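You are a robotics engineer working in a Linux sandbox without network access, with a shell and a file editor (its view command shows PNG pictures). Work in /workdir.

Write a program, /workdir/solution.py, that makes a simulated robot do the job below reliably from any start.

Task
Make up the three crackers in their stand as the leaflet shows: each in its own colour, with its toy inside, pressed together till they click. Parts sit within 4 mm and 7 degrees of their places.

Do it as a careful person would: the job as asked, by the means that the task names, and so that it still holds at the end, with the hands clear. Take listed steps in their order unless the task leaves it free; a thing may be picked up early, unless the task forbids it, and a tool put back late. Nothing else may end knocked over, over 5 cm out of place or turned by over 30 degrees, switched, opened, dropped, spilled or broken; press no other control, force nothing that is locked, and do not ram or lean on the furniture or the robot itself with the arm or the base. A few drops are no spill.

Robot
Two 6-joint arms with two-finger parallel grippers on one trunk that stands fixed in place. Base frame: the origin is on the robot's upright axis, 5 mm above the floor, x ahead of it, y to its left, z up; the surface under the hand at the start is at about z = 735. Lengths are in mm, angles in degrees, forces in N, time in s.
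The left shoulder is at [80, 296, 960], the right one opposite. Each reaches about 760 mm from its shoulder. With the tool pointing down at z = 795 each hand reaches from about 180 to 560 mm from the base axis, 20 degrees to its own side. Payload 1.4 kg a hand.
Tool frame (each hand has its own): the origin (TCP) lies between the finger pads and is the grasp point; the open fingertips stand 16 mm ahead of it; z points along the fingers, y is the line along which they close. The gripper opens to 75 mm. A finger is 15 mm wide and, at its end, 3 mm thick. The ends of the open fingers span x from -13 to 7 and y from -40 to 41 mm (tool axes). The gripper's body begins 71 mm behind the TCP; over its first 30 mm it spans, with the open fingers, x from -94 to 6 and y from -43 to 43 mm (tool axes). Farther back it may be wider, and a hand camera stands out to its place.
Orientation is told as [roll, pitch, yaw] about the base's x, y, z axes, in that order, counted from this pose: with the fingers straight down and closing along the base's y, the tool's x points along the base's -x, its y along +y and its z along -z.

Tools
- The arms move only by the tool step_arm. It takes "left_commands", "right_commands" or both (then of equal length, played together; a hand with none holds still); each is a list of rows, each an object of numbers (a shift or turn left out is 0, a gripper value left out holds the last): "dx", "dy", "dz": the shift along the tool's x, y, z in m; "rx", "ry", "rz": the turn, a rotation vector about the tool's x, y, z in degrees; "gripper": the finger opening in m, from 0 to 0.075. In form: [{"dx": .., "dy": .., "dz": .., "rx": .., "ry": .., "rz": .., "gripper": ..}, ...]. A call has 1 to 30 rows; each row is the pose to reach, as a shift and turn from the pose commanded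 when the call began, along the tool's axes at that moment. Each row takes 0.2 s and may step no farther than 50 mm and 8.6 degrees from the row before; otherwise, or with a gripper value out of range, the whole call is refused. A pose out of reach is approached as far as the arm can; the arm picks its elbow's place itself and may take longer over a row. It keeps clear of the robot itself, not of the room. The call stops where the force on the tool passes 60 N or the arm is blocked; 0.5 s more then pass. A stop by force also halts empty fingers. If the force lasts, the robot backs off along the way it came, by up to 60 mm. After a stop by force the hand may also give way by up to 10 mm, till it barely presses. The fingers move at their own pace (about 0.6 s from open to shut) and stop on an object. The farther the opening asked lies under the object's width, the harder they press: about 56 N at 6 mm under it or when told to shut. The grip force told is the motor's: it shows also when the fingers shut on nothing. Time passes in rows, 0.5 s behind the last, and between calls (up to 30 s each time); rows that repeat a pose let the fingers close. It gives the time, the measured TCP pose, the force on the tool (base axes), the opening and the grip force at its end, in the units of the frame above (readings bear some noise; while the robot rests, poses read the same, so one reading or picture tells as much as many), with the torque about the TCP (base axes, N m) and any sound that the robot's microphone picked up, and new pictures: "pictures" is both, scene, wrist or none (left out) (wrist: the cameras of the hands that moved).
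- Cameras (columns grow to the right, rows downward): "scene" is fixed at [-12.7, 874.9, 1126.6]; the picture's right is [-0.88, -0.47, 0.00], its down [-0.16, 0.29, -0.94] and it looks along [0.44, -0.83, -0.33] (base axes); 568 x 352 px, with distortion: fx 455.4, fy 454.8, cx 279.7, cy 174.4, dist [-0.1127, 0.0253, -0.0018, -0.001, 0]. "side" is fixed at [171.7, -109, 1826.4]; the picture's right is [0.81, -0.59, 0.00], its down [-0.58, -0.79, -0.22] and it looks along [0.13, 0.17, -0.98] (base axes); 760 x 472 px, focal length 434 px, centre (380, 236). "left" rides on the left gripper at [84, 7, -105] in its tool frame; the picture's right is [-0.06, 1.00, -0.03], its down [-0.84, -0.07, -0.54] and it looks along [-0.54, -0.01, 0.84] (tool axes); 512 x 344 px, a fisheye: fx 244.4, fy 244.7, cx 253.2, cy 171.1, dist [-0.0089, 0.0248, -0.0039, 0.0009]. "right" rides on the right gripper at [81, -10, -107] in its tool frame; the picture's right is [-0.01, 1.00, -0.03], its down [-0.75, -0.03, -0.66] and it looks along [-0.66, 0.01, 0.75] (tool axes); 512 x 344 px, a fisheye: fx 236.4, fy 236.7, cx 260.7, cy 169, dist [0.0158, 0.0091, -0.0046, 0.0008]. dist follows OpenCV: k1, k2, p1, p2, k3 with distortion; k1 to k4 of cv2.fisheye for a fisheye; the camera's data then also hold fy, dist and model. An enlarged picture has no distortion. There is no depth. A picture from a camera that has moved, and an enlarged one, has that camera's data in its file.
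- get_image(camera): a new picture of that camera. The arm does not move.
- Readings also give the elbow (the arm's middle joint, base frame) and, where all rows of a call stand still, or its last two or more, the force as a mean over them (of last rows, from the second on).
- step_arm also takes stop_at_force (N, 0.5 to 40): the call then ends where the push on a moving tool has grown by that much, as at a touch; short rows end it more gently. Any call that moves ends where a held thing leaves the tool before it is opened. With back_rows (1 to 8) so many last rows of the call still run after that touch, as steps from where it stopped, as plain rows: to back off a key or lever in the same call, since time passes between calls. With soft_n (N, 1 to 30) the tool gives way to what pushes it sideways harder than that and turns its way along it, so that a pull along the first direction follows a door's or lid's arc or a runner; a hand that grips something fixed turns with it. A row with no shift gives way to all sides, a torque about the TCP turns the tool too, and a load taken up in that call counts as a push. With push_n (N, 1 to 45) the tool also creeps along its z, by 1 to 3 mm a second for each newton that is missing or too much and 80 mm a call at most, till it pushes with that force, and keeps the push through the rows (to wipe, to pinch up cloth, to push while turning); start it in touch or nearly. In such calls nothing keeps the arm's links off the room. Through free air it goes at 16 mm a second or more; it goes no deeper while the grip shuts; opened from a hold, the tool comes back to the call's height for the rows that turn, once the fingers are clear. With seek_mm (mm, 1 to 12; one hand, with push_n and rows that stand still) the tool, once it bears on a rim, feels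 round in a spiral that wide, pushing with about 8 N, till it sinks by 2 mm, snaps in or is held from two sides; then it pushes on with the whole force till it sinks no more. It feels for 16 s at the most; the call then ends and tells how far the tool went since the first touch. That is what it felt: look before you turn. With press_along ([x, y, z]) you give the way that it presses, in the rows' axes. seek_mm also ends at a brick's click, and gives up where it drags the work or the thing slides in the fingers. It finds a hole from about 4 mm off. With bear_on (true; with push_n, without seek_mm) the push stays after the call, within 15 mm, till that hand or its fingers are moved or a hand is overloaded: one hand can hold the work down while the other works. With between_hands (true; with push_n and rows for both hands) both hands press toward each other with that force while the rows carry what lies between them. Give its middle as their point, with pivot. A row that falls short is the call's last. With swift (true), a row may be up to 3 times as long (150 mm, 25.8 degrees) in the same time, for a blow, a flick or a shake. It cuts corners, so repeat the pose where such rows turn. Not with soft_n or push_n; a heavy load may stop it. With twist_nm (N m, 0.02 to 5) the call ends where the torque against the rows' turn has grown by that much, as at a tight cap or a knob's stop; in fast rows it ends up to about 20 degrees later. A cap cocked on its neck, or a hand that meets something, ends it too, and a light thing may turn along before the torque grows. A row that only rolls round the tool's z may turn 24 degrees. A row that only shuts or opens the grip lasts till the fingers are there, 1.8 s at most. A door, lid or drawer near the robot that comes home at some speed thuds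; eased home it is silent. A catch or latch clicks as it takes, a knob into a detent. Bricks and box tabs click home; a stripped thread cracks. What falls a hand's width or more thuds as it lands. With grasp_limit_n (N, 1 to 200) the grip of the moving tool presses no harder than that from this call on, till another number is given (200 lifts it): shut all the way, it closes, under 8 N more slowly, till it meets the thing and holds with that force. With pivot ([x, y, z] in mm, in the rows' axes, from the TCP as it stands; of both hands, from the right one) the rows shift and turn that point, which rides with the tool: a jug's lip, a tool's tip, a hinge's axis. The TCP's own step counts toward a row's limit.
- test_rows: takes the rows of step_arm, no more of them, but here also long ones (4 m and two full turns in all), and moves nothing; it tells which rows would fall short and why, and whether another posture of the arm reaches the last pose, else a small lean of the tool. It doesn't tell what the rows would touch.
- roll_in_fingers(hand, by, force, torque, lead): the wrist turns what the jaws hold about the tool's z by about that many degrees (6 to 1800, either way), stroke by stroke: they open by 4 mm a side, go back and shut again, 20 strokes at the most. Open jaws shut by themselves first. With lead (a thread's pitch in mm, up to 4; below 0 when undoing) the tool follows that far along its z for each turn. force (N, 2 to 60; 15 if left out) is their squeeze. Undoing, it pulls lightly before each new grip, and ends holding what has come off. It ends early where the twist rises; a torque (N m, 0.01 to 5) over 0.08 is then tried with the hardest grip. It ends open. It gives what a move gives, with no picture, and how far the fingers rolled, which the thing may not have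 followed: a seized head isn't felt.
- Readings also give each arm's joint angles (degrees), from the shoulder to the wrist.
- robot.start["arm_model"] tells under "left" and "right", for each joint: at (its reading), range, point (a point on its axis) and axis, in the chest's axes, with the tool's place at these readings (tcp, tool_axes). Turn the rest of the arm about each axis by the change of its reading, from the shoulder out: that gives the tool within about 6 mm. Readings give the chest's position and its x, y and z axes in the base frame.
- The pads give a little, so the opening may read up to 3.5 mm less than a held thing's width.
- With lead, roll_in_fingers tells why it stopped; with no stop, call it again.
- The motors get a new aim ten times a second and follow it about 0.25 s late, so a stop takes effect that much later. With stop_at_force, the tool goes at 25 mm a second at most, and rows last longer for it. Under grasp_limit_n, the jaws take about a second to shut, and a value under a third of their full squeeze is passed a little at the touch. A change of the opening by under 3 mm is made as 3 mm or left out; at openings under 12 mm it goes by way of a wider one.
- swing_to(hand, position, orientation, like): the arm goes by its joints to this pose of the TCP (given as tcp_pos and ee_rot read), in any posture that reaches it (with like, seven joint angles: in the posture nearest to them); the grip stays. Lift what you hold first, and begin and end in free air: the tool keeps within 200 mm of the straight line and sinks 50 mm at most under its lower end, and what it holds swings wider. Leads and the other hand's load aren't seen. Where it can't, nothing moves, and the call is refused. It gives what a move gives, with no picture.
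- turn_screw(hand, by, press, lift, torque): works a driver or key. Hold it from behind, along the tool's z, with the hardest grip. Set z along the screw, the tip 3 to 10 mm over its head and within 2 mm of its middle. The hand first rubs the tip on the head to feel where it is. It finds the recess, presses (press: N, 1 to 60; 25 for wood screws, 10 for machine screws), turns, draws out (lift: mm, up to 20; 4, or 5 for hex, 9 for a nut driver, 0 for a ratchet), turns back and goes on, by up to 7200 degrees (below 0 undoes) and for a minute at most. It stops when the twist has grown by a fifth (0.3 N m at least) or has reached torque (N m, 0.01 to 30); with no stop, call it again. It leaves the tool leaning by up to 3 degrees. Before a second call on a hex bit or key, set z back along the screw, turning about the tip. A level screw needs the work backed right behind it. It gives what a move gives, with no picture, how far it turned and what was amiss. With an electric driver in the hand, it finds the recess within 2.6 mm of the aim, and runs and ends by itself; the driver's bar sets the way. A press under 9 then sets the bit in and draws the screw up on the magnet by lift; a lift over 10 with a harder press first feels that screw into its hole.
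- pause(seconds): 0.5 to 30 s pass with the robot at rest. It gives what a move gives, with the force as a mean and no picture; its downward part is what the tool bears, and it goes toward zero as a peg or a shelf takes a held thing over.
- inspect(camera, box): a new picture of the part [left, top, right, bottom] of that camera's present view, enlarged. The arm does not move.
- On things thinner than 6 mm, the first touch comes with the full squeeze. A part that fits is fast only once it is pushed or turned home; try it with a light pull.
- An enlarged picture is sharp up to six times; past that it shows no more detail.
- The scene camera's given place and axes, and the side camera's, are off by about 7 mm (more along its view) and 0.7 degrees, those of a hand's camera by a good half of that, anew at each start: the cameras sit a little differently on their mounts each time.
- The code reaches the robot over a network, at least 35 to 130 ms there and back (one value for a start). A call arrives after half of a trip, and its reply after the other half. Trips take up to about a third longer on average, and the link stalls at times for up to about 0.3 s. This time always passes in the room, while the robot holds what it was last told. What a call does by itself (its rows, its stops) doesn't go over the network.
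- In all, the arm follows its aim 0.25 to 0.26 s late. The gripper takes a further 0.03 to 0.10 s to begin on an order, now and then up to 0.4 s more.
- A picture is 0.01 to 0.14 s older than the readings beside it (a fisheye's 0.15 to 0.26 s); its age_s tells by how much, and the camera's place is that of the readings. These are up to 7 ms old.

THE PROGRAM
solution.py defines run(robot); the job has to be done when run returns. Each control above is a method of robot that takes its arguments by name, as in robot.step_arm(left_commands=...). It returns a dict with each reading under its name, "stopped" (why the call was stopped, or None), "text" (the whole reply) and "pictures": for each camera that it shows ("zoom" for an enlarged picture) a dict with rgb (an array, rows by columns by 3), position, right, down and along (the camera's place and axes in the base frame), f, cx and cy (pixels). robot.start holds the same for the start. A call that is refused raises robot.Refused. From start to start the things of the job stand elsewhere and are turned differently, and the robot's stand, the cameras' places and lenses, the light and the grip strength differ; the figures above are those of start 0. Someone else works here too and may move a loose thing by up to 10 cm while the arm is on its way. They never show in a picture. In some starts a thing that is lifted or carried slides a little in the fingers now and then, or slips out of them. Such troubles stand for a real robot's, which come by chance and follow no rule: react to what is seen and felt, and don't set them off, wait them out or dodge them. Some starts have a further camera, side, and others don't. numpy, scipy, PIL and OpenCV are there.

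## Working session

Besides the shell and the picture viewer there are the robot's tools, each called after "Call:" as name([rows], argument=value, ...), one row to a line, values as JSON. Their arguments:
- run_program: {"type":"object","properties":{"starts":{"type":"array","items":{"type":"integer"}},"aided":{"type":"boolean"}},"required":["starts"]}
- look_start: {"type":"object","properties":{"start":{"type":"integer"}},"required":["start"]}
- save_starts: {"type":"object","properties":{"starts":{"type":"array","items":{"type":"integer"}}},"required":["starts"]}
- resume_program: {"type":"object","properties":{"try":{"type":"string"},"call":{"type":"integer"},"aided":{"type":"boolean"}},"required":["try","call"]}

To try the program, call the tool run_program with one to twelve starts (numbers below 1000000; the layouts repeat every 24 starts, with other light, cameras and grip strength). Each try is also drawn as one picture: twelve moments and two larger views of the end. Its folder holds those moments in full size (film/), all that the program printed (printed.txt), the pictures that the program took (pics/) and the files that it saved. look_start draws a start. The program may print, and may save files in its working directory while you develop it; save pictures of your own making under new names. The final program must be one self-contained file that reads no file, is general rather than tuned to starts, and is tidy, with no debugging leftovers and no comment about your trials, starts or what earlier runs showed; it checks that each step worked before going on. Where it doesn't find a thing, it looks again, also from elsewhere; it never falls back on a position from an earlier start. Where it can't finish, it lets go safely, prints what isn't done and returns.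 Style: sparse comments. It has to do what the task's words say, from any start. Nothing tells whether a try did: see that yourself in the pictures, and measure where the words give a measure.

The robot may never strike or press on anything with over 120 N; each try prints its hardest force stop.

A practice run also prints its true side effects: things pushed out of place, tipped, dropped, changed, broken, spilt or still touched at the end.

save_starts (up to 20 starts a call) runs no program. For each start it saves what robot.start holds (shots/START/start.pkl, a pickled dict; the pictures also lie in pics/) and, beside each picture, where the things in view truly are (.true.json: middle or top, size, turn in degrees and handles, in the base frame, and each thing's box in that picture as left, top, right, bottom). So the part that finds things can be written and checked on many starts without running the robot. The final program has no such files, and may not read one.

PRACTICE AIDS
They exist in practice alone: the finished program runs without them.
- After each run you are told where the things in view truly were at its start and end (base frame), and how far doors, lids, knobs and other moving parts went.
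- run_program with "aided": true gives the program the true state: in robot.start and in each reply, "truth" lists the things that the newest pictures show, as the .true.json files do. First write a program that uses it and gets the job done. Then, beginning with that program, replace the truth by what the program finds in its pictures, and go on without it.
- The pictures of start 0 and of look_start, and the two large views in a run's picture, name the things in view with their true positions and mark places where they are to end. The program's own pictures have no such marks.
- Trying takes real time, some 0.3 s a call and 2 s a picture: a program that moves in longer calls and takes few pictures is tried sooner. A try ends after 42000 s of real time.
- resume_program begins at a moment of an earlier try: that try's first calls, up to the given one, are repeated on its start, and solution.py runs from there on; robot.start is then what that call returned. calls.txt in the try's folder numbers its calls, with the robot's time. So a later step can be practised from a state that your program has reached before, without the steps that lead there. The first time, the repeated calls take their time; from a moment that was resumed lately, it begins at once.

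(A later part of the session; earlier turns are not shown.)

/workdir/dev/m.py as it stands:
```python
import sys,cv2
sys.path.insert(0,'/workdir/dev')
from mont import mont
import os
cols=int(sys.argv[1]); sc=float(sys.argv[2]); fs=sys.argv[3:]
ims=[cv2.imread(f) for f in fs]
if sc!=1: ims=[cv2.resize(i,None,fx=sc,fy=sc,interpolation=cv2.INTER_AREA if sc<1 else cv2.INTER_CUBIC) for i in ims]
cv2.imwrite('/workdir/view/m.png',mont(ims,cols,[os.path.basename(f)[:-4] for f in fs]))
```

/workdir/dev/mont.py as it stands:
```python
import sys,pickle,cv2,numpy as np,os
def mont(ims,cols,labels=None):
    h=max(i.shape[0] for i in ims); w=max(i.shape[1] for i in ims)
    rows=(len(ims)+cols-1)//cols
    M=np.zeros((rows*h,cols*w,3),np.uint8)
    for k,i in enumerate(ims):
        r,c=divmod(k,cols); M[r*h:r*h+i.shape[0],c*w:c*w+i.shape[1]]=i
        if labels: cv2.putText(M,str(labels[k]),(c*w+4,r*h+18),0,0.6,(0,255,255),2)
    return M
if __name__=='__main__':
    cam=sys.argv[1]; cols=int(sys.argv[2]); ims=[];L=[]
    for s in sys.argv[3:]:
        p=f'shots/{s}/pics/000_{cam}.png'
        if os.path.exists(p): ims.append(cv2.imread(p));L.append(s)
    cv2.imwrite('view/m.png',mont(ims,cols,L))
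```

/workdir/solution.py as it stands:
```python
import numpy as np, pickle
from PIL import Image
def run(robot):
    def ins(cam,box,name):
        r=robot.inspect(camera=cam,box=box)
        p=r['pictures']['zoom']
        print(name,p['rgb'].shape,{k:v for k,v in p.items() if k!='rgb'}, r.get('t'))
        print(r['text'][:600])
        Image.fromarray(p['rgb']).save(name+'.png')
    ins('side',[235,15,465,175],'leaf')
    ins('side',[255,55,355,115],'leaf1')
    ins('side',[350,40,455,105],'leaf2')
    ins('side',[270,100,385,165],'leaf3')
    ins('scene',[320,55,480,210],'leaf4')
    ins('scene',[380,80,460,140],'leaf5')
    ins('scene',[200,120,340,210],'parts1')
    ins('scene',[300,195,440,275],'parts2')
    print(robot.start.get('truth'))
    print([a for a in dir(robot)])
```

View /workdir/view/m.png

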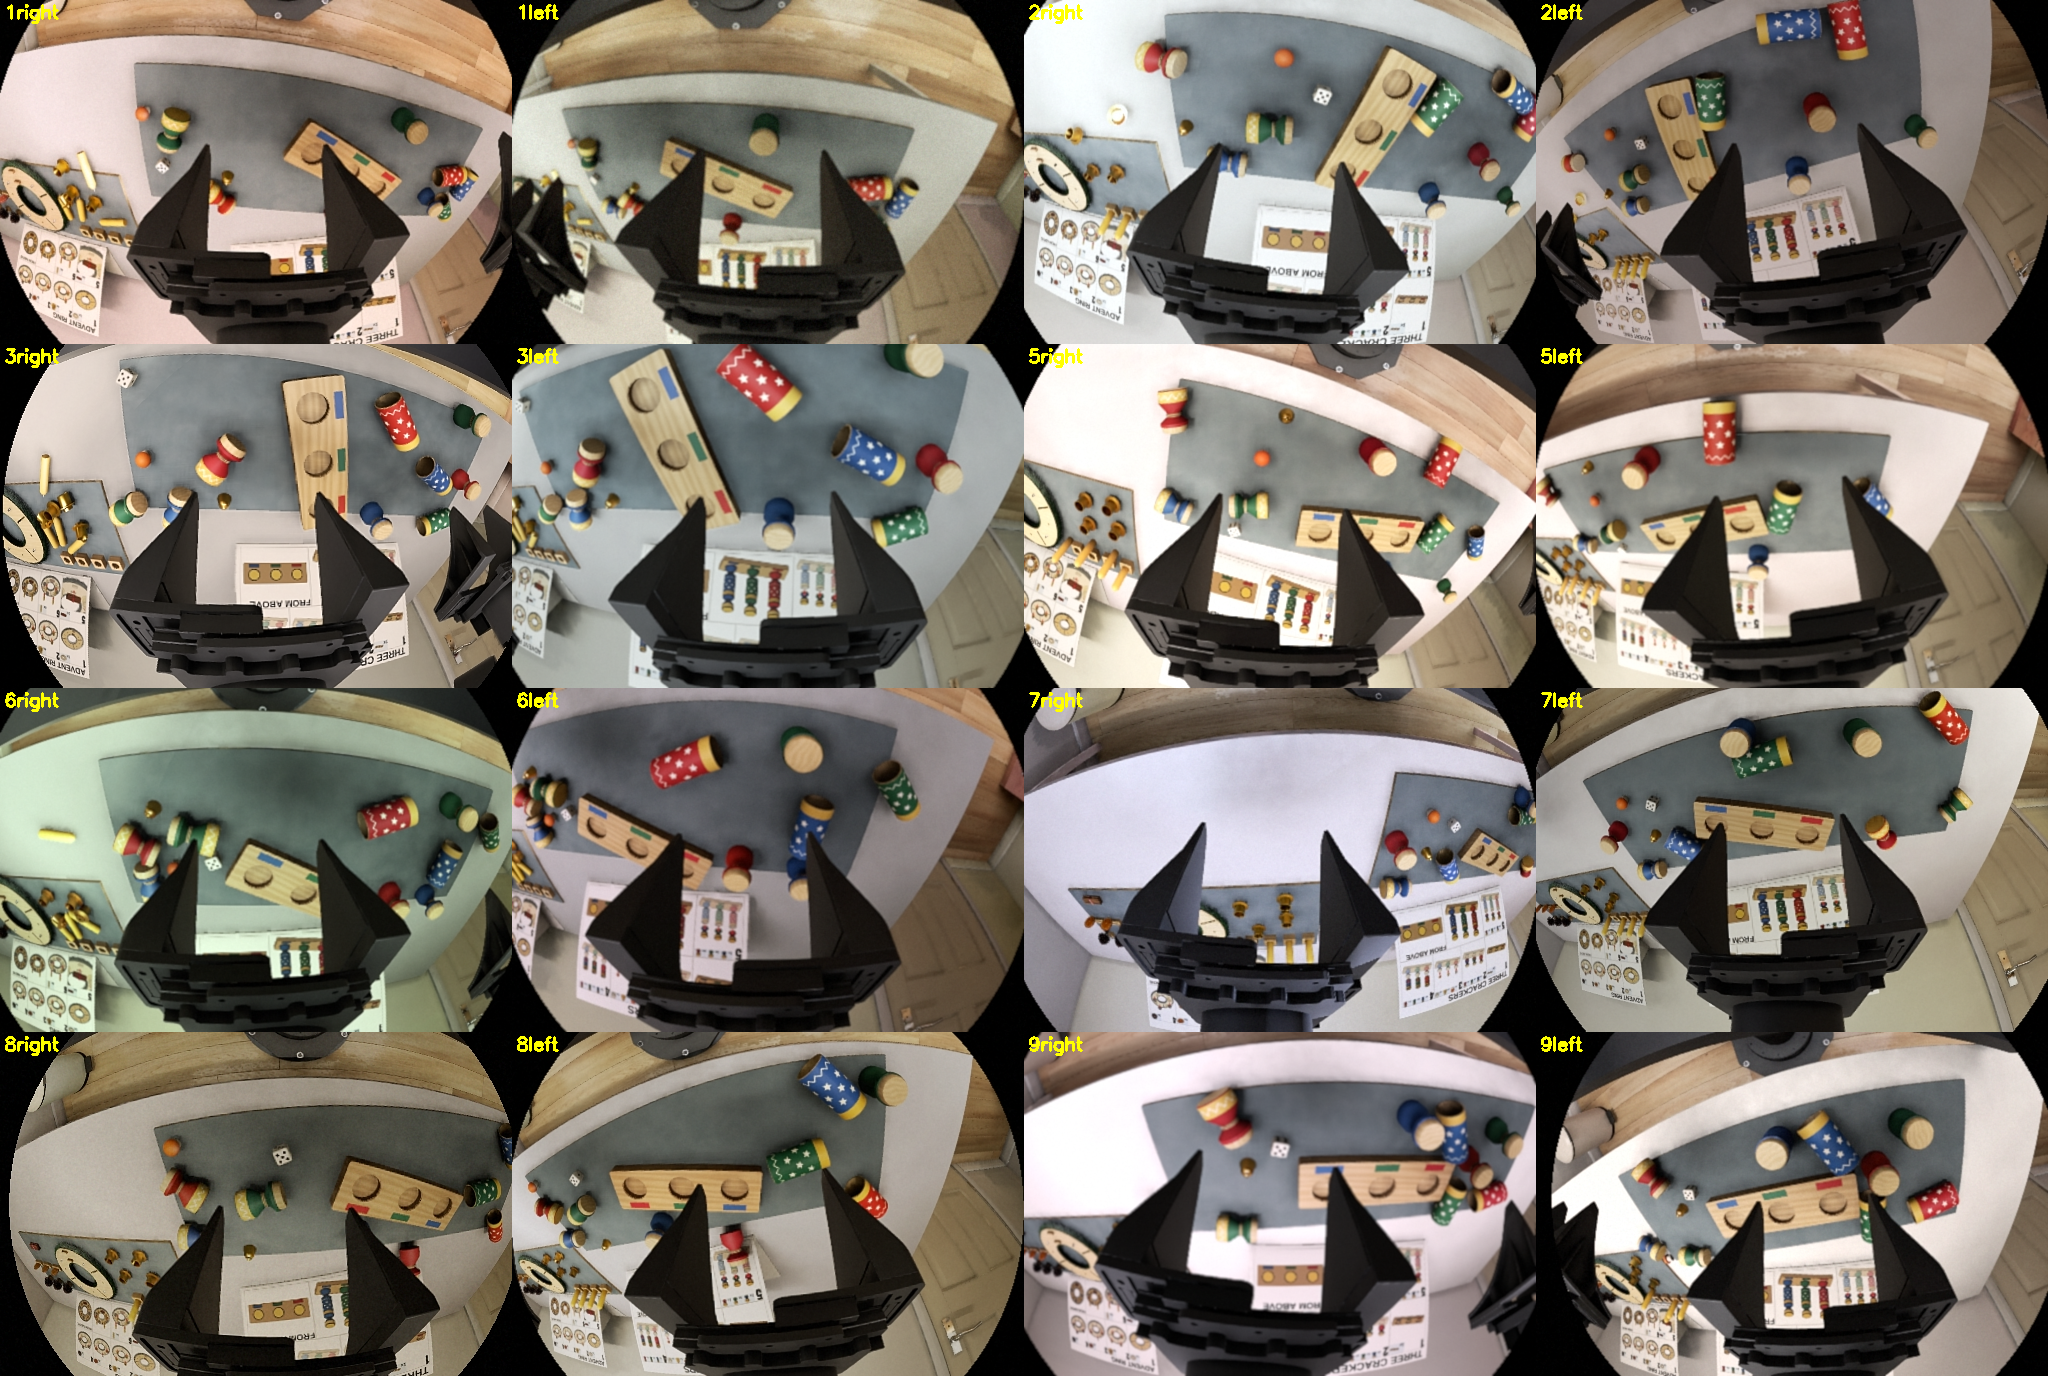

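```bash
cd /workdir/dev; cat > base.py <<'E'
import numpy as np, cv2, pickle, time, os, sys
from scipy.spatial.transform import Rotation as Rot
np.set_printoptions(precision=2,suppress=True,linewidth=170)
DOWN=np.diag([-1.,1,-1])
def rot_of(e): return Rot.from_euler('xyz',e,degrees=True).as_matrix()@DOWN
def eul_of(R): return Rot.from_matrix(R@DOWN).as_euler('xyz',degrees=True)
def rv(v): return Rot.from_rotvec(v,degrees=True).as_matrix()
def vr(R): return Rot.from_matrix(R).as_rotvec(degrees=True)
Rx=lambda a:rv([a,0,0]);Ry=lambda a:rv([0,a,0]);Rz=lambda a:rv([0,0,a])
SG={'left':-1,'right':1}
def q_in(h,q): s=SG[h];return np.array([s*q[0],q[1],q[3],q[4],s*(q[5]-90),s*q[6]])
def q_out(h,a): s=SG[h];return [s*a[0],a[1],0,a[2],a[3],90+s*a[4],s*a[5]]
def fk(h,a,full=False):
    B=np.array([60,-300*SG[h],960.]);R1=Rz(a[0]);S=B+R1@[20,0,0];R2=R1@Ry(a[1]);E=S+R2@[0,0,264];R3=R2@Ry(a[2]-90);W=E+R3@[245,0,60]
    R4=R3@Ry(a[3]-90);V=W+R4@[0,0,-74];R5=R4@DOWN@Rx(a[4]);R=R5@Rz(a[5]);p=V+R@[44,0,166.3]
    if full: return R,p,np.array([B,S,E,W,V,V]),np.array([R1[:,2],R1[:,1],R1[:,1],R1[:,1],R5[:,0],R[:,2]])
    return R,p
def ik(h,R,p):
    V=p-R@[44,0,166.3]-[60,-300*SG[h],960.];a1=np.arctan2(V[1],V[0]);M=Rz(np.degrees(a1)).T@R
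    psi=np.arctan2(M[0,2],M[2,2])%(2*np.pi);a5=-np.arcsin(M[1,2]);a6=np.arctan2(M[1,0],M[1,1])
    r=np.hypot(V[0],V[1])-20-74*np.sin(psi);z=V[2]-74*np.cos(psi);L=np.hypot(245,60);d=np.hypot(r,z)
    c=(d*d-264**2-L*L)/(2*264*L)
    if abs(c)>1: return None
    b=np.arccos(c);a2=np.arctan2(r,z)-np.arctan2(L*np.sin(b),264+L*c);a3=b+np.arctan2(60,245)
    a=np.degrees([a1,a2,a3,psi-a2-a3,a5,a6])
    if (a<[-148,-88,2,-88,-88,-118]).any() or (a>[148,118,175,88,88,118]).any(): return None
    return a
class Log:
    def __init__(s,robot): s.r=robot;s.L=[('start',{},robot.start)];s.start=robot.start;s.Refused=robot.Refused;s.last=robot.start
    def __getattr__(s,n):
        def f(**k):
            o=getattr(s.r,n)(**k);s.L.append((n,k,o))
            if 'left_tcp_pos' in o: s.last=o
            return o
        return f
    def save(s): pickle.dump([(n,k,dict(o)) for n,k,o in s.L],open('log.pkl','wb'))
class Arm:
    def __init__(s,rb,h): s.rb=rb;s.h=h;s.R,s.p=s.read()
    def read(s): d=s.rb.last;return rot_of(d[s.h+'_ee_rot']),np.array(d[s.h+'_tcp_pos'])
    def q(s): return q_in(s.h,s.rb.last[s.h+'_joint angles'])
    def go(s,R=None,p=None,grip=None,step=30,astep=7,hold=0,n=None,**k):
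        R=s.R if R is None else R;p=s.p if p is None else np.array(p,float)
        d=s.R.T@(p-s.p);w=vr(s.R.T@R);n=n or max(1,int(np.ceil(max(np.linalg.norm(d)/step,np.linalg.norm(w)/astep))))
        if n+hold>30:
            s.go(s.R@rv(w/2),(s.p+p)/2,grip,step,astep);return s.go(R,p,grip,step,astep,hold,**k)
        rows=[]
        for i in range(n+hold):
            t=min(1,(i+1)/n);r=dict(zip(('dx','dy','dz','rx','ry','rz'),map(float,np.r_[d*t/1000,w*t])))
            if grip is not None:r['gripper']=grip/1000
            rows.append(r)
        o=s.rb.step_arm(**{s.h+'_commands':rows},**k);s.R,s.p=R,p
        return o
    def show(s,tag=''):
        R,p=s.read();d=s.rb.last;qc=ik(s.h,s.R,s.p)
        print(tag,'t',d['t'],'cmd',s.p,'err',p-s.p,vr(R@s.R.T),'dq',None if qc is None else s.q()-qc,'F',d[s.h+'_wrist_force'],'gap',d[s.h+'_finger_gap'],d[s.h+'_gripper_force'],d['stopped'],d.get('sound'))
    def settle(s,R,p,n=3,**k):
        for i in range(n):
            Rr,pr=s.read();s.go(R@Rr.T@s.R,s.p+p-pr,**k)
def pose(h,p,yaw=0,lean=0,side=0):
    az=np.degrees(np.arctan2(p[1]+300*SG[h],p[0]-60))
    return Rz(az)@Ry(-lean)@Rx(side)@Rz(yaw)@DOWN
def run(robot):
    rb=Log(robot)
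    try: main(rb)
    finally: rb.save()
E
cat > e1.py <<'E'
def main(rb):
    print(os.getcwd(),os.listdir('.'),os.cpu_count(),sys.version)
    A=Arm(rb,'right');B=Arm(rb,'left')
    p=np.array([230,480,1000.]);o=B.go(pose('left',p),p);print(o['text']);print(list(o))
    rng=np.random.default_rng(1)
    for i in range(24):
        while 1:
            p=rng.uniform([250,-250,860],[470,100,980]);R=pose('right',p,rng.uniform(-100,100),rng.uniform(-20,45),rng.uniform(-30,30))
            cam=p+R@[82,-9,-106];al=R@[-.62,0,.78];v=np.array([397,-14,768])-cam;v/=np.linalg.norm(v)
            a=ik('right',R,p)
            if a is not None and abs(a[3])<82 and v@al>0.85 and (R.T@v)[0]>-0.5 and np.linalg.norm(vr(R@A.R.T))<120:break
        t0=time.time()
        o=A.go(R,p,hold=2,pictures='wrist');A.show(i)
        Rr,pr=A.read();c=o['pictures']['right'];Rf,pf=fk('right',A.q())
        print('   q',A.q(),'cam',Rr.T@(c['position']-pr),Rr.T@c['along']*100,'fk',pf-pr,vr(Rf@Rr.T),round(time.time()-t0,1))
        rb.inspect(camera='right',box=[90,0,430,228])
    print(o['text'])
    for ax in range(3):
        for k in (1,1,1,1,1,1,-1,-1,-1,-1,-1,-1):
            A.go(p=A.p+np.eye(3)[ax]*k*1.5);A.show()
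E
cat base.py e1.py > ../solution.py
```

```text
(no output)
```

Call:
run_program(starts=[4], aided=true)

```text
start 4: the program ran to its end; ended at 101 s after 85 calls; force stops 0; side effects: none; picture: runs/004_start4/film.png
truly, at the start (base frame, mm): cracker stand middle [397.0, -14.0, 758.0], turned 32.0 degrees; red cracker foot middle [553.0, 147.0, 782.0], turned -71.0 degrees; wooden die middle [474.0, -134.0, 759.0], turned 171.0 degrees; green cracker foot middle [277.0, 127.0, 774.0], turned -136.0 degrees; little brass bell middle [426.0, -149.0, 762.0], turned -87.0 degrees; blue cracker foot middle [309.0, 274.0, 782.0], turned 136.0 degrees; toy toadstool middle [586.0, -213.0, 762.0], turned -69.0 degrees; red cracker tube middle [605.0, 357.0, 763.0], turned 148.0 degrees; red cracker crown middle [451.0, -225.0, 771.0], turned -114.0 degrees; green cracker tube middle [521.0, 239.0, 771.0], turned 70.0 degrees; green cracker crown middle [487.0, -389.0, 762.0], turned -83.0 degrees; blue cracker tube middle [345.0, 332.0, 771.0], turned -99.0 degrees; blue cracker crown middle [561.0, -363.0, 762.0], turned -82.0 degrees; cracker board middle [451.0, 45.0, 743.0], turned -84.0 degrees; cracker leaflet middle [725.0, 111.0, 872.0], turned -84.0 degrees
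truly, at the end (base frame, mm): cracker stand middle [397.0, -14.0, 758.0], turned 32.0 degrees; red cracker foot middle [553.0, 147.0, 782.0], turned -71.0 degrees; wooden die middle [474.0, -134.0, 759.0], turned 171.0 degrees; green cracker foot middle [277.0, 127.0, 774.0], turned -136.0 degrees; little brass bell middle [426.0, -149.0, 762.0], turned -87.0 degrees; blue cracker foot middle [309.0, 274.0, 782.0], turned 136.0 degrees; toy toadstool middle [586.0, -213.0, 762.0], turned -69.0 degrees; red cracker tube middle [605.0, 357.0, 763.0], turned 148.0 degrees; red cracker crown middle [451.0, -225.0, 771.0], turned -114.0 degrees; green cracker tube middle [521.0, 239.0, 771.0], turned 70.0 degrees; green cracker crown middle [487.0, -389.0, 762.0], turned -83.0 degrees; blue cracker tube middle [345.0, 332.0, 771.0], turned -99.0 degrees; blue cracker crown middle [561.0, -363.0, 762.0], turned -82.0 degrees; cracker board middle [451.0, 45.0, 743.0], turned -84.0 degrees; cracker leaflet middle [725.0, 111.0, 872.0], turned -84.0 degrees
-0.34  0.19 -0.56 -0.16] F [0.9, 0.7, 0.0] gap 75.0 0.1 None None
 t 89.8 cmd [335.18  61.33 900.08] err [-1.88  0.67 -1.48] [0.05 0.62 0.16] dq [ 0.05  0.22 -0.16  0.27 -0.54 -0.06] F [0.2, 0.8, 1.5] gap 75.0 0.1 None None
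 t 90.6 cmd [335.18  59.83 900.08] err [-1.98  0.07 -4.78] [-0.3   0.83  0.04] dq [ 0.05  0.58  0.02  0.15 -0.52  0.05] F [1.3, 2.5, 0.1] gap 75.0 0.0 None None
 t 91.3 cmd [335.18  58.33 900.08] err [-1.48  1.17 -4.88] [-0.37  0.9   0.04] dq [ 0.05  0.94 -0.69  0.42 -0.5   0.15] F [1.0, 1.8, 1.1] gap 75.0 0.0 None None
 t 92.1 cmd [335.18  58.33 901.58] err [-2.18  0.57 -5.98] [-0.37  0.9   0.04] dq [ 0.05  0.86 -0.18  0.09 -0.5   0.15] F [-0.4, -0.1, 0.4] gap 75.0 0.1 None None
 t 92.8 cmd [335.18  58.33 903.08] err [-1.98  0.37 -7.38] [-0.37  0.9   0.04] dq [ 0.05  0.88  0.13 -0.23 -0.5   0.15] F [0.8, 2.1, -0.1] gap 75.0 0.0 None None
 t 93.6 cmd [335.18  58.33 904.58] err [-2.58  0.17 -8.98] [-0.44  0.97  0.04] dq [ 0.05  0.89  0.45 -0.36 -0.5   0.15] F [-0.1, -0.6, -0.5] gap 75.0 0.1 None None
 t 94.4 cmd [335.18  58.33 906.08] err [ -2.48  -0.13 -10.08] [-0.52  1.04  0.04] dq [ 0.05  0.91  0.76 -0.6  -0.5   0.15] F [0.2, 2.1, -0.8] gap 75.0 0.0 None None
 t 95.1 cmd [335.18  58.33 907.58] err [ -2.78  -0.63 -11.28] [-0.59  1.11  0.04] dq [ 0.05  0.92  0.89 -0.63 -0.5   0.15] F [0.0, -0.4, -0.5] gap 75.0 0.1 None None
 t 95.9 cmd [335.18  58.33 909.08] err [ -2.48  -0.33 -10.08] [-0.59  1.11  0.04] dq [ 0.05  0.92  0.71 -0.46 -0.5   0.15] F [1.5, 1.6, -0.6] gap 75.0 0.0 None None
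 t 96.7 cmd [335.18  58.33 907.58] err [-2.68 -0.03 -8.68] [-0.59  1.11  0.04] dq [ 0.05  0.92  0.39 -0.23 -0.5   0.15] F [-0.4, 0.4, -1.0] gap 75.0 0.0 None None
 t 97.5 cmd [335.18  58.33 906.08] err [-2.48 -0.13 -7.18] [-0.52  1.04  0.04] dq [ 0.05  0.91  0.06  0.1  -0.5   0.15] F [0.7, 1.6, 0.4] gap 75.0 0.0 None None
 t 98.2 cmd [335.18  58.33 904.58] err [-2.28  0.67 -6.48] [-0.44  0.97  0.04] dq [ 0.05  0.89 -0.15  0.14 -0.5   0.15] F [1.2, 0.2, 0.5] gap 75.0 0.0 None None
 t 99.0 cmd [335.18  58.33 903.08] err [-2.08  0.87 -4.78] [-0.3   0.83  0.04] dq [ 0.05  0.88 -0.37  0.27 -0.5   0.15] F [1.6, 4.4, 2.0] gap 75.0 0.1 None None
 t 99.8 cmd [335.18  58.33 901.58] err [-1.78  1.27 -4.18] [-0.3   0.83  0.04] dq [ 0.05  0.86 -0.58  0.39 -0.5   0.15] F [0.4, 0.2, 0.9] gap 75.0 0.0 None None
 t 100.5 cmd [335.18  58.33 900.08] err [-1.88  1.57 -3.18] [-0.16  0.83  0.06] dq [ 0.05  0.84 -0.69  0.52 -0.5   0.15] F [1.9, 2.1, 0.0] gap 75.0 0.0 None None
```

```bash
cd /workdir/runs/004_start4; cut -c1-200 printed.txt | head -64; grep '^ t' printed.txt | head -24 | cut -c1-130; python3 ../../dev/m.py 4 0.9 pics/00[2-9]*.png pics/01[0-7]*.png
```

```text
/workdir/runs/004_start4 ['.link', 'solution.py', 'printed.txt', 'pics'] 2 3.13.15 (main, Aug  5 2026, 12:25:43) [GCC 15.3.0]
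t: 3.0
left_tcp_pos: [228.4, 478.7, 997.8]
left_ee_rot: [0.3, -0.3, 46.6]
left_wrist_force: [-0.8, -1.9, -1.1]
left_torque: [0.03, 0.01, 0.02]
left_finger_gap: 75.0
left_gripper_force: 0.0
left_joint angles: [-46.5, 3.6, 0.0, 96.8, 79.3, 90.3, 0.1]
left_elbow: [84.9, 326.9, 1223.0]
right_tcp_pos: [293.9, -157.7, 970.0]
right_ee_rot: [0.5, -0.1, 0.0]
right_wrist_force: [0.7, 0.0, 0.2]
right_torque: [-0.01, 0.01, -0.01]
right_finger_gap: 75.0
right_gripper_force: 0.1
right_joint angles: [26.9, 8.5, 0.0, 97.7, 73.5, 89.6, 26.9]
right_elbow: [112.7, -272.9, 1221.0]
left joints allow a turn about the tool's z of: [120.0, -120.0]
chest position: [-0.0, 0.0, 960.1]
chest axes: [[1.0, 0.0, 0.0], [0.0, 1.0, 0.0], [0.0, 0.0, 1.0]]
['stopped', 'text', 't', 'left_tcp_pos', 'left_ee_rot', 'left_wrist_force', 'left_torque', 'left_finger_gap', 'left_gripper_force', 'left_joint angles', 'left_elbow', 'right_tcp_pos', 'right_ee_rot', 
0 t 6.3 cmd [ 363.54 -209.45  934.82] err [ 1.36 -0.25  4.68] [-0.43 -0.74  0.01] dq [ 0.23 -0.51 -0.6   0.42  0.58  0.03] F [-0.5, 0.6, 0.8] gap 75.0 0.1 None None
   q [  9.3  -0.7 115.6  48.1 -26.8 -63.3] cam [  85.55  -11.95 -107.18] [-64.71   5.51  76.05] fk [0.08 0.07 0.3 ] [-0.   -0.02  0.03] 2.3
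1 t 9.0 cmd [ 380.45 -158.97  960.79] err [-1.85 -0.73  1.41] [ 0.53 -0.3   0.44] dq [-0.21 -0.68  0.66 -0.25 -0.48 -0.54] F [-2.1, -1.1, -1.2] gap 75.0 0.1 None None
   q [ 16.8  15.2  91.7  61.5 -17.1  -9.3] cam [  85.74  -11.92 -106.67] [-64.77   5.38  76.  ] fk [ 0.28 -0.05 -0.22] [-0.05 -0.   -0.05] 1.9
2 t 12.8 cmd [ 446.84 -102.05  930.74] err [ 1.56 -0.05  1.86] [-0.49 -0.22  0.29] dq [ 0.08  0.23 -1.11  0.97  0.48 -0.35] F [0.9, 0.0, 0.7] gap 75.0 0.0 None None
   q [ 10.9  25.7  95.   43.8 -30.2  77.4] cam [  86.05  -12.03 -107.18] [-64.8    5.37  75.98] fk [ 0.15 -0.09  0.23] [-0.02  0.04 -0.05] 2.5
3 t 15.9 cmd [387.56  -7.23 922.58] err [-0.56 -0.87  2.22] [ 0.48  0.06 -0.41] dq [-0.21 -0.76  1.04 -0.48 -0.38  0.21] F [-2.7, -1.0, -1.4] gap 75.0 0.0 None None
   q [ 29.5  48.1  55.4  76.7 -27.4  24.9] cam [  85.91  -11.92 -107.  ] [-64.7    5.37  76.07] fk [-0.2  -0.18 -0.32] [-0.1   0.05  0.01] 2.0
4 t 18.9 cmd [333.93 -73.67 862.01] err [-0.33 -0.03 -2.71] [ 0.19  0.94 -0.26] dq [-0.3   0.51 -0.22  0.35 -0.69  0.52] F [1.1, 1.0, -0.5] gap 75.0 0.1 None None
   q [ 46.7   3.3 139.5  -3.8  17.2   7.5] cam [  86.15  -12.15 -106.91] [-64.78   5.55  75.99] fk [-0.34 -0.03 -0.26] [0.03 0.01 0.05] 2.0
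5 t 21.2 cmd [329.79  16.28 863.18] err [ 2.11 -3.58  2.92] [ 0.22 -0.78 -0.2 ] dq [-0.41 -1.18  1.34 -0.77  0.46 -0.21] F [-2.3, -2.9, -0.1] gap 75.0 0.0 None None
   q [48.6 40.2 75.6 59.4  1.8  9.9] cam [  85.78  -12.23 -106.77] [-64.77   5.36  76.  ] fk [ 0.14 -0.59 -0.31] [-0.07  0.02 -0.04] 1.6
6 t 23.6 cmd [ 278.08 -172.12  927.45] err [2.22 0.32 2.95] [-0.36 -0.31  0.01] dq [ 0.23  0.23 -0.88  0.49  0.44 -0.12] F [0.3, 0.5, -0.4] gap 75.0 0.0 None None
   q [ 20.8 -21.7 136.9  34.5 -10.9  13.8] cam [  85.88  -12.05 -107.18] [-64.71   5.49  76.04] fk [-0.07  0.12  0.14] [ 0.01 -0.01  0.09] 1.6
7 t 27.5 cmd [388.99 -34.27 863.85] err [ 1.41 -3.43  3.05] [-0.14 -0.71 -0.69] dq [-0.29 -0.87  0.54 -0.35  0.63  0.14] F [-1.8, -1.8, 0.1] gap 75.0 0.0 None None
   q [ 33.   17.5 116.4  16.7 -27.1 -66.8] cam [  86.09  -11.92 -107.06] [-64.8    5.45  75.98] fk [0.58 0.05 0.22] [ 0.07 -0.08 -0.02] 2.2
8 t 30.6 cmd [310.97 -57.39 926.89] err [-0.97 -1.51  1.81] [ 0.46 -0.15  0.21] dq [-0.17 -0.79  0.67 -0.16 -0.29 -0.36] F [-1.4, -1.6, -0.8] gap 75.0 0.1 None None
   q [41.8 19.6 92.5 60.2 -5.1 -2.2] cam [  86.06  -12.07 -106.99] [-64.65   5.38  76.1 ] fk [-0.28 -0.25 -0.1 ] [-0.08  0.08  0.01] 1.9
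9 t 33.2 cmd [ 433.28 -231.91  959.31] err [-0.18 -0.99 -0.91] [-0.51  0.8  -0.45] dq [ 0.06  0.59 -0.79  1.01  0.57  0.3 ] F [1.4, 1.4, 1.0] gap 75.0 0.0 None None
   q [ 12.4  -5.2 123.3  22.4  -8.  -60.7] cam [  85.85  -12.16 -106.76] [-64.79   5.46  75.97] fk [ 0.3  -0.21  0.05] [ 0.09 -0.02 -0.09] 1.6
10 t 36.4 cmd [354.86 -26.18 906.08] err [-3.16 -2.52 -0.38] [ 0.31  0.51 -0.27] dq [-0.09 -0.76  0.99 -0.2  -0.54  0.25] F [-1.0, -2.9, -0.9] gap 75.0 0.0 None None
   q [ 54.3  25.9  92.8  57.5  12.5 -85.5] cam [  86.07  -11.65 -106.85] [-64.76   5.42  76.01] fk [ 0.25 -0.08  0.16] [ 0.03 -0.07 -0.02] 1.8
11 t 38.7 cmd [295.65 -53.43 953.34] err [-0.35 -0.67 -1.94] [-0.65  0.69  0.25] dq [-0.17  0.25 -0.27  0.74 -0.57 -0.24] F [1.3, 1.0, 1.0] gap 75.0 0.0 None None
   q [ 67.6  -1.5 126.7  28.4  32.8 -65.6] cam [  85.98  -11.79 -106.95] [-64.79   5.44  75.98] fk [-0.07  0.02  0.18] [0.03 0.02 0.01] 1.4
12 t 42.7 cmd [ 280.37 -101.52  924.19] err [-0.07 -0.08 -1.29] [-0.7   0.19  0.18] dq [ 0.21  0.55 -0.41  0.43  0.45 -0.04] F [-0.1, 0.2, 0.4] gap 75.0 0.1 None None
   q [ 40.3  -0.7 118.   44.4  -0.1  10.9] cam [  85.8   -11.96 -107.  ] [-64.74   5.4   76.03] fk [ 0.21 -0.1   0.33] [-0.   -0.05 -0.07] 2.2
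13 t 45.2 cmd [341.01  -9.62 899.52] err [-3.11 -3.78 -0.42] [ 0.19  0.69 -0.48] dq [-0.21 -0.67  0.73  0.38 -0.53  0.54] F [-0.9, -2.1, -0.3] gap 75.0 0.1 None None
   q [ 57.5  20.6 103.6  33.8  26.6  -9.1] cam [  85.82  -12.37 -106.96] [-64.78   5.53  75.98] fk [ 0.35 -0.    0.07] [ 0.01 -0.01  0.04] 1.6
14 t 47.2 cmd [288.99  37.86 896.04] err [ 1.31 -2.66  2.86] [ 0.2  -0.69 -0.35] dq [-0.21 -0.83  0.85 -0.32  0.58  0.18] F [-1.1, -3.1, 0.1] gap 75.0 0.0 None None
   q [ 64.5  40.3  71.2  67.8  18.  -17.7] cam [  85.65  -12.17 -106.82] [-64.67   5.46  76.07] fk [ 0.45 -0.35 -0.05] [-0.12  0.01 -0.03] 1.3
15 t 51.3 cmd [ 326.47 -221.03  937.97] err [ 2.73 -0.77 -1.07] [-0.86 -0.28  0.5 ] dq [ 0.33  0.55 -0.63 -0.03  0.81 -0.29] F [1.3, 0.0, -0.4] gap 75.0 0.1 None None
   q [ -0.6   3.5 114.8  53.5 -27.3   7. ] cam [  85.65  -11.95 -106.93] [-64.73   5.35  76.04] fk [-0.03  0.02 -0.02] [ 0.02  0.05 -0.04] 2.1
16 t 53.7 cmd [298.16 -40.19 923.59] err [-2.56 -1.21  1.51] [ 0.43  0.42 -0.6 ] dq [-0.2  -0.77  0.86 -0.25 -0.47  0.62] F [-2.1, -1.5, -0.1] gap 75.0 0.1 None None
   q [ 37.2  14.3 103.1  48.3 -22.1   1.3] cam [  86.05  -12.05 -106.9 ] [-64.73   5.47  76.02] fk [-0.02 -0.07 -0.28] [ 0.01 -0.01 -0.04] 1.4
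17 t 55.5 cmd [297.85 -75.97 871.75] err [-1.35 -0.93 -1.65] [-0.77  0.79 -0.2 ] dq [ 0.12  0.55 -0.52  0.84  0.44  0.27] F [2.0, 1.2, 0.3] gap 75.0 0.0 None None
   q [ 27.7   8.9 127.   22.9 -36.6 -19.2] cam [  85.62  -12.05 -106.82] [-64.66   5.49  76.09] fk [0.69 0.29 0.  ] [ 0.   -0.03 -0.05] 1.2
18 t 57.4 cmd [279.24 -80.89 902.98] err [-1.84 -2.31 -4.78] [-0.11  0.81  0.35] dq [-0.38  0.33  0.72 -0.35 -0.69 -0.64] F [0.7, -0.2, -2.5] gap 75.0 0.1 None None
   q [ 41.2   3.4 119.9  38.7 -10.2 -12.7] cam [  85.97  -12.11 -106.84] [-64.75   5.57  76.01] fk [0.11 0.1  0.04] [ 0.06 -0.07  0.09] 1.2
19 t 61.5 cmd [ 315.45 -114.47  880.16] err [ 0.05  0.17 -2.16] [-0.85  0.24  0.67] dq [ 0.26  0.63 -0.75  0.92  0.56 -0.71] F [1.7, 0.9, -0.9] gap 75.0 0.0 None None
   q [ 12.7   3.8 140.4  11.  -33.9  61.4] cam [  85.93  -12.   -106.79] [-64.75   5.37  76.01] fk [ 0.21 -0.13  0.05] [ 0.02 -0.01 -0.12] 2.2
20 t 63.3 cmd [369.55 -31.4  929.83] err [-3.35 -2.5   1.27] [ 0.38 -0.4   0.5 ] dq [-0.18 -1.15  1.35 -0.55 -0.32 -0.59] F [-2.4, -1.6, -0.8] gap 75.0 0.0 None None
   q [ 27.4  18.1 101.4  43.7 -19.7  71.8] cam [  85.83  -11.78 -107.11] [-64.74   5.33  76.02] fk [-0.12  0.02  0.2 ] [ 0.   -0.01 -0.06] 1.3
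 t 73.5 cmd [336.68  58.33 900.08] err [-1.28 -0.43  2.32] [ 0.82  0.12 -0.29] dq [-0.09 -0.99  1.   -0.61 -0.57  0.3 ] F [-2.8, -
 t 74.3 cmd [338.18  58.33 900.08] err [-1.88  0.57  2.02] [ 0.75  0.19 -0.19] dq [-0.04 -0.92  1.   -0.54 -0.54  0.36] F [-1.2, -
 t 75.0 cmd [339.68  58.33 900.08] err [-2.08  0.37  2.32] [ 0.68  0.12 -0.21] dq [ 0.01 -0.75  0.69 -0.38 -0.51  0.31] F [-3.5, -
 t 75.8 cmd [341.18  58.33 900.08] err [-2.68  0.87  3.22] [ 0.75  0.05 -0.11] dq [ 0.16 -0.89  0.8  -0.42 -0.49  0.36] F [-1.2, -
 t 76.6 cmd [342.68  58.33 900.08] err [-3.48  1.27  3.02] [ 0.75  0.05 -0.01] dq [ 0.21 -0.93  0.9  -0.46 -0.46  0.31] F [0.1, -0
 t 77.3 cmd [344.18  58.33 900.08] err [-3.58  1.07  2.52] [ 0.68  0.12 -0.01] dq [ 0.26 -0.87  0.92 -0.5  -0.43  0.36] F [-2.5, -
 t 78.1 cmd [342.68  58.33 900.08] err [-2.18  1.17  2.72] [ 0.68  0.12 -0.01] dq [ 0.11 -0.73  0.6  -0.36 -0.46  0.21] F [-2.0, -
 t 78.9 cmd [341.18  58.33 900.08] err [-0.98  1.37  2.82] [ 0.75  0.05 -0.01] dq [ 0.06 -0.49  0.2  -0.22 -0.49  0.16] F [0.6, 0.
 t 79.6 cmd [339.68  58.33 900.08] err [-1.08  0.07  0.72] [0.4  0.26 0.06] dq [-0.09 -0.25  0.19 -0.08 -0.51  0.01] F [0.3, 1.4, 
 t 80.5 cmd [338.18  58.33 900.08] err [-0.38  0.67  0.92] [0.33 0.33 0.16] dq [-0.04 -0.12 -0.1   0.06 -0.54 -0.14] F [2.5, 2.8, 
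 t 81.3 cmd [336.68  58.33 900.08] err [-0.48 -0.93 -2.18] [-0.09  0.62  0.24] dq [-0.19  0.21  0.1  -0.01 -0.57 -0.3 ] F [-0.5, -
 t 82.0 cmd [335.18  58.33 900.08] err [ 0.82 -0.73 -1.88] [-0.02  0.55  0.14] dq [-0.35  0.34 -0.19  0.12 -0.6  -0.35] F [1.1, 2.
 t 82.9 cmd [335.18  59.83 900.08] err [ 0.12 -1.93 -2.08] [0.05 0.62 0.16] dq [-0.35 -0.02  0.32 -0.15 -0.62 -0.35] F [0.3, 0.7, 
 t 83.7 cmd [335.18  61.33 900.08] err [-0.28 -1.53 -0.68] [0.19 0.48 0.16] dq [-0.25 -0.28  0.64 -0.33 -0.64 -0.36] F [-1.9, -2.8
 t 84.4 cmd [335.18  62.83 900.08] err [-0.18 -0.53  2.22] [0.54 0.26 0.19] dq [-0.26 -0.64  0.56 -0.31 -0.66 -0.26] F [-0.9, -1.8
 t 85.2 cmd [335.18  64.33 900.08] err [-0.38 -1.13  2.52] [0.68 0.26 0.21] dq [-0.26 -0.91  1.   -0.5  -0.67 -0.37] F [-2.9, -4.5
 t 86.0 cmd [335.18  65.83 900.08] err [-0.78 -0.73  2.12] [0.68 0.26 0.21] dq [-0.16 -0.98  1.14 -0.69 -0.59 -0.27] F [-1.4, -2.7
 t 86.7 cmd [335.18  67.33 900.08] err [-0.18 -1.63  3.02] [0.75 0.19 0.21] dq [-0.27 -1.15  1.29 -0.68 -0.61 -0.37] F [-1.1, -2.3
 t 87.5 cmd [335.18  65.83 900.08] err [-0.18 -0.23  3.12] [0.75 0.19 0.21] dq [-0.16 -0.78  0.64 -0.39 -0.59 -0.27] F [-0.7, -0.1
 t 88.2 cmd [335.18  64.33 900.08] err [-0.08  1.27  3.22] [0.75 0.19 0.21] dq [-0.06 -0.41 -0.   -0.1  -0.57 -0.27] F [1.2, 0.4, 
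 t 89.0 cmd [335.18  62.83 900.08] err [-0.38  1.27  2.02] [0.47 0.33 0.18] dq [-0.06 -0.04 -0.34  0.19 -0.56 -0.16] F [0.9, 0.7, 
 t 89.8 cmd [335.18  61.33 900.08] err [-1.88  0.67 -1.48] [0.05 0.62 0.16] dq [ 0.05  0.22 -0.16  0.27 -0.54 -0.06] F [0.2, 0.8, 
 t 90.6 cmd [335.18  59.83 900.08] err [-1.98  0.07 -4.78] [-0.3   0.83  0.04] dq [ 0.05  0.58  0.02  0.15 -0.52  0.05] F [1.3, 2.
 t 91.3 cmd [335.18  58.33 900.08] err [-1.48  1.17 -4.88] [-0.37  0.9   0.04] dq [ 0.05  0.94 -0.69  0.42 -0.5   0.15] F [1.0, 1.
```

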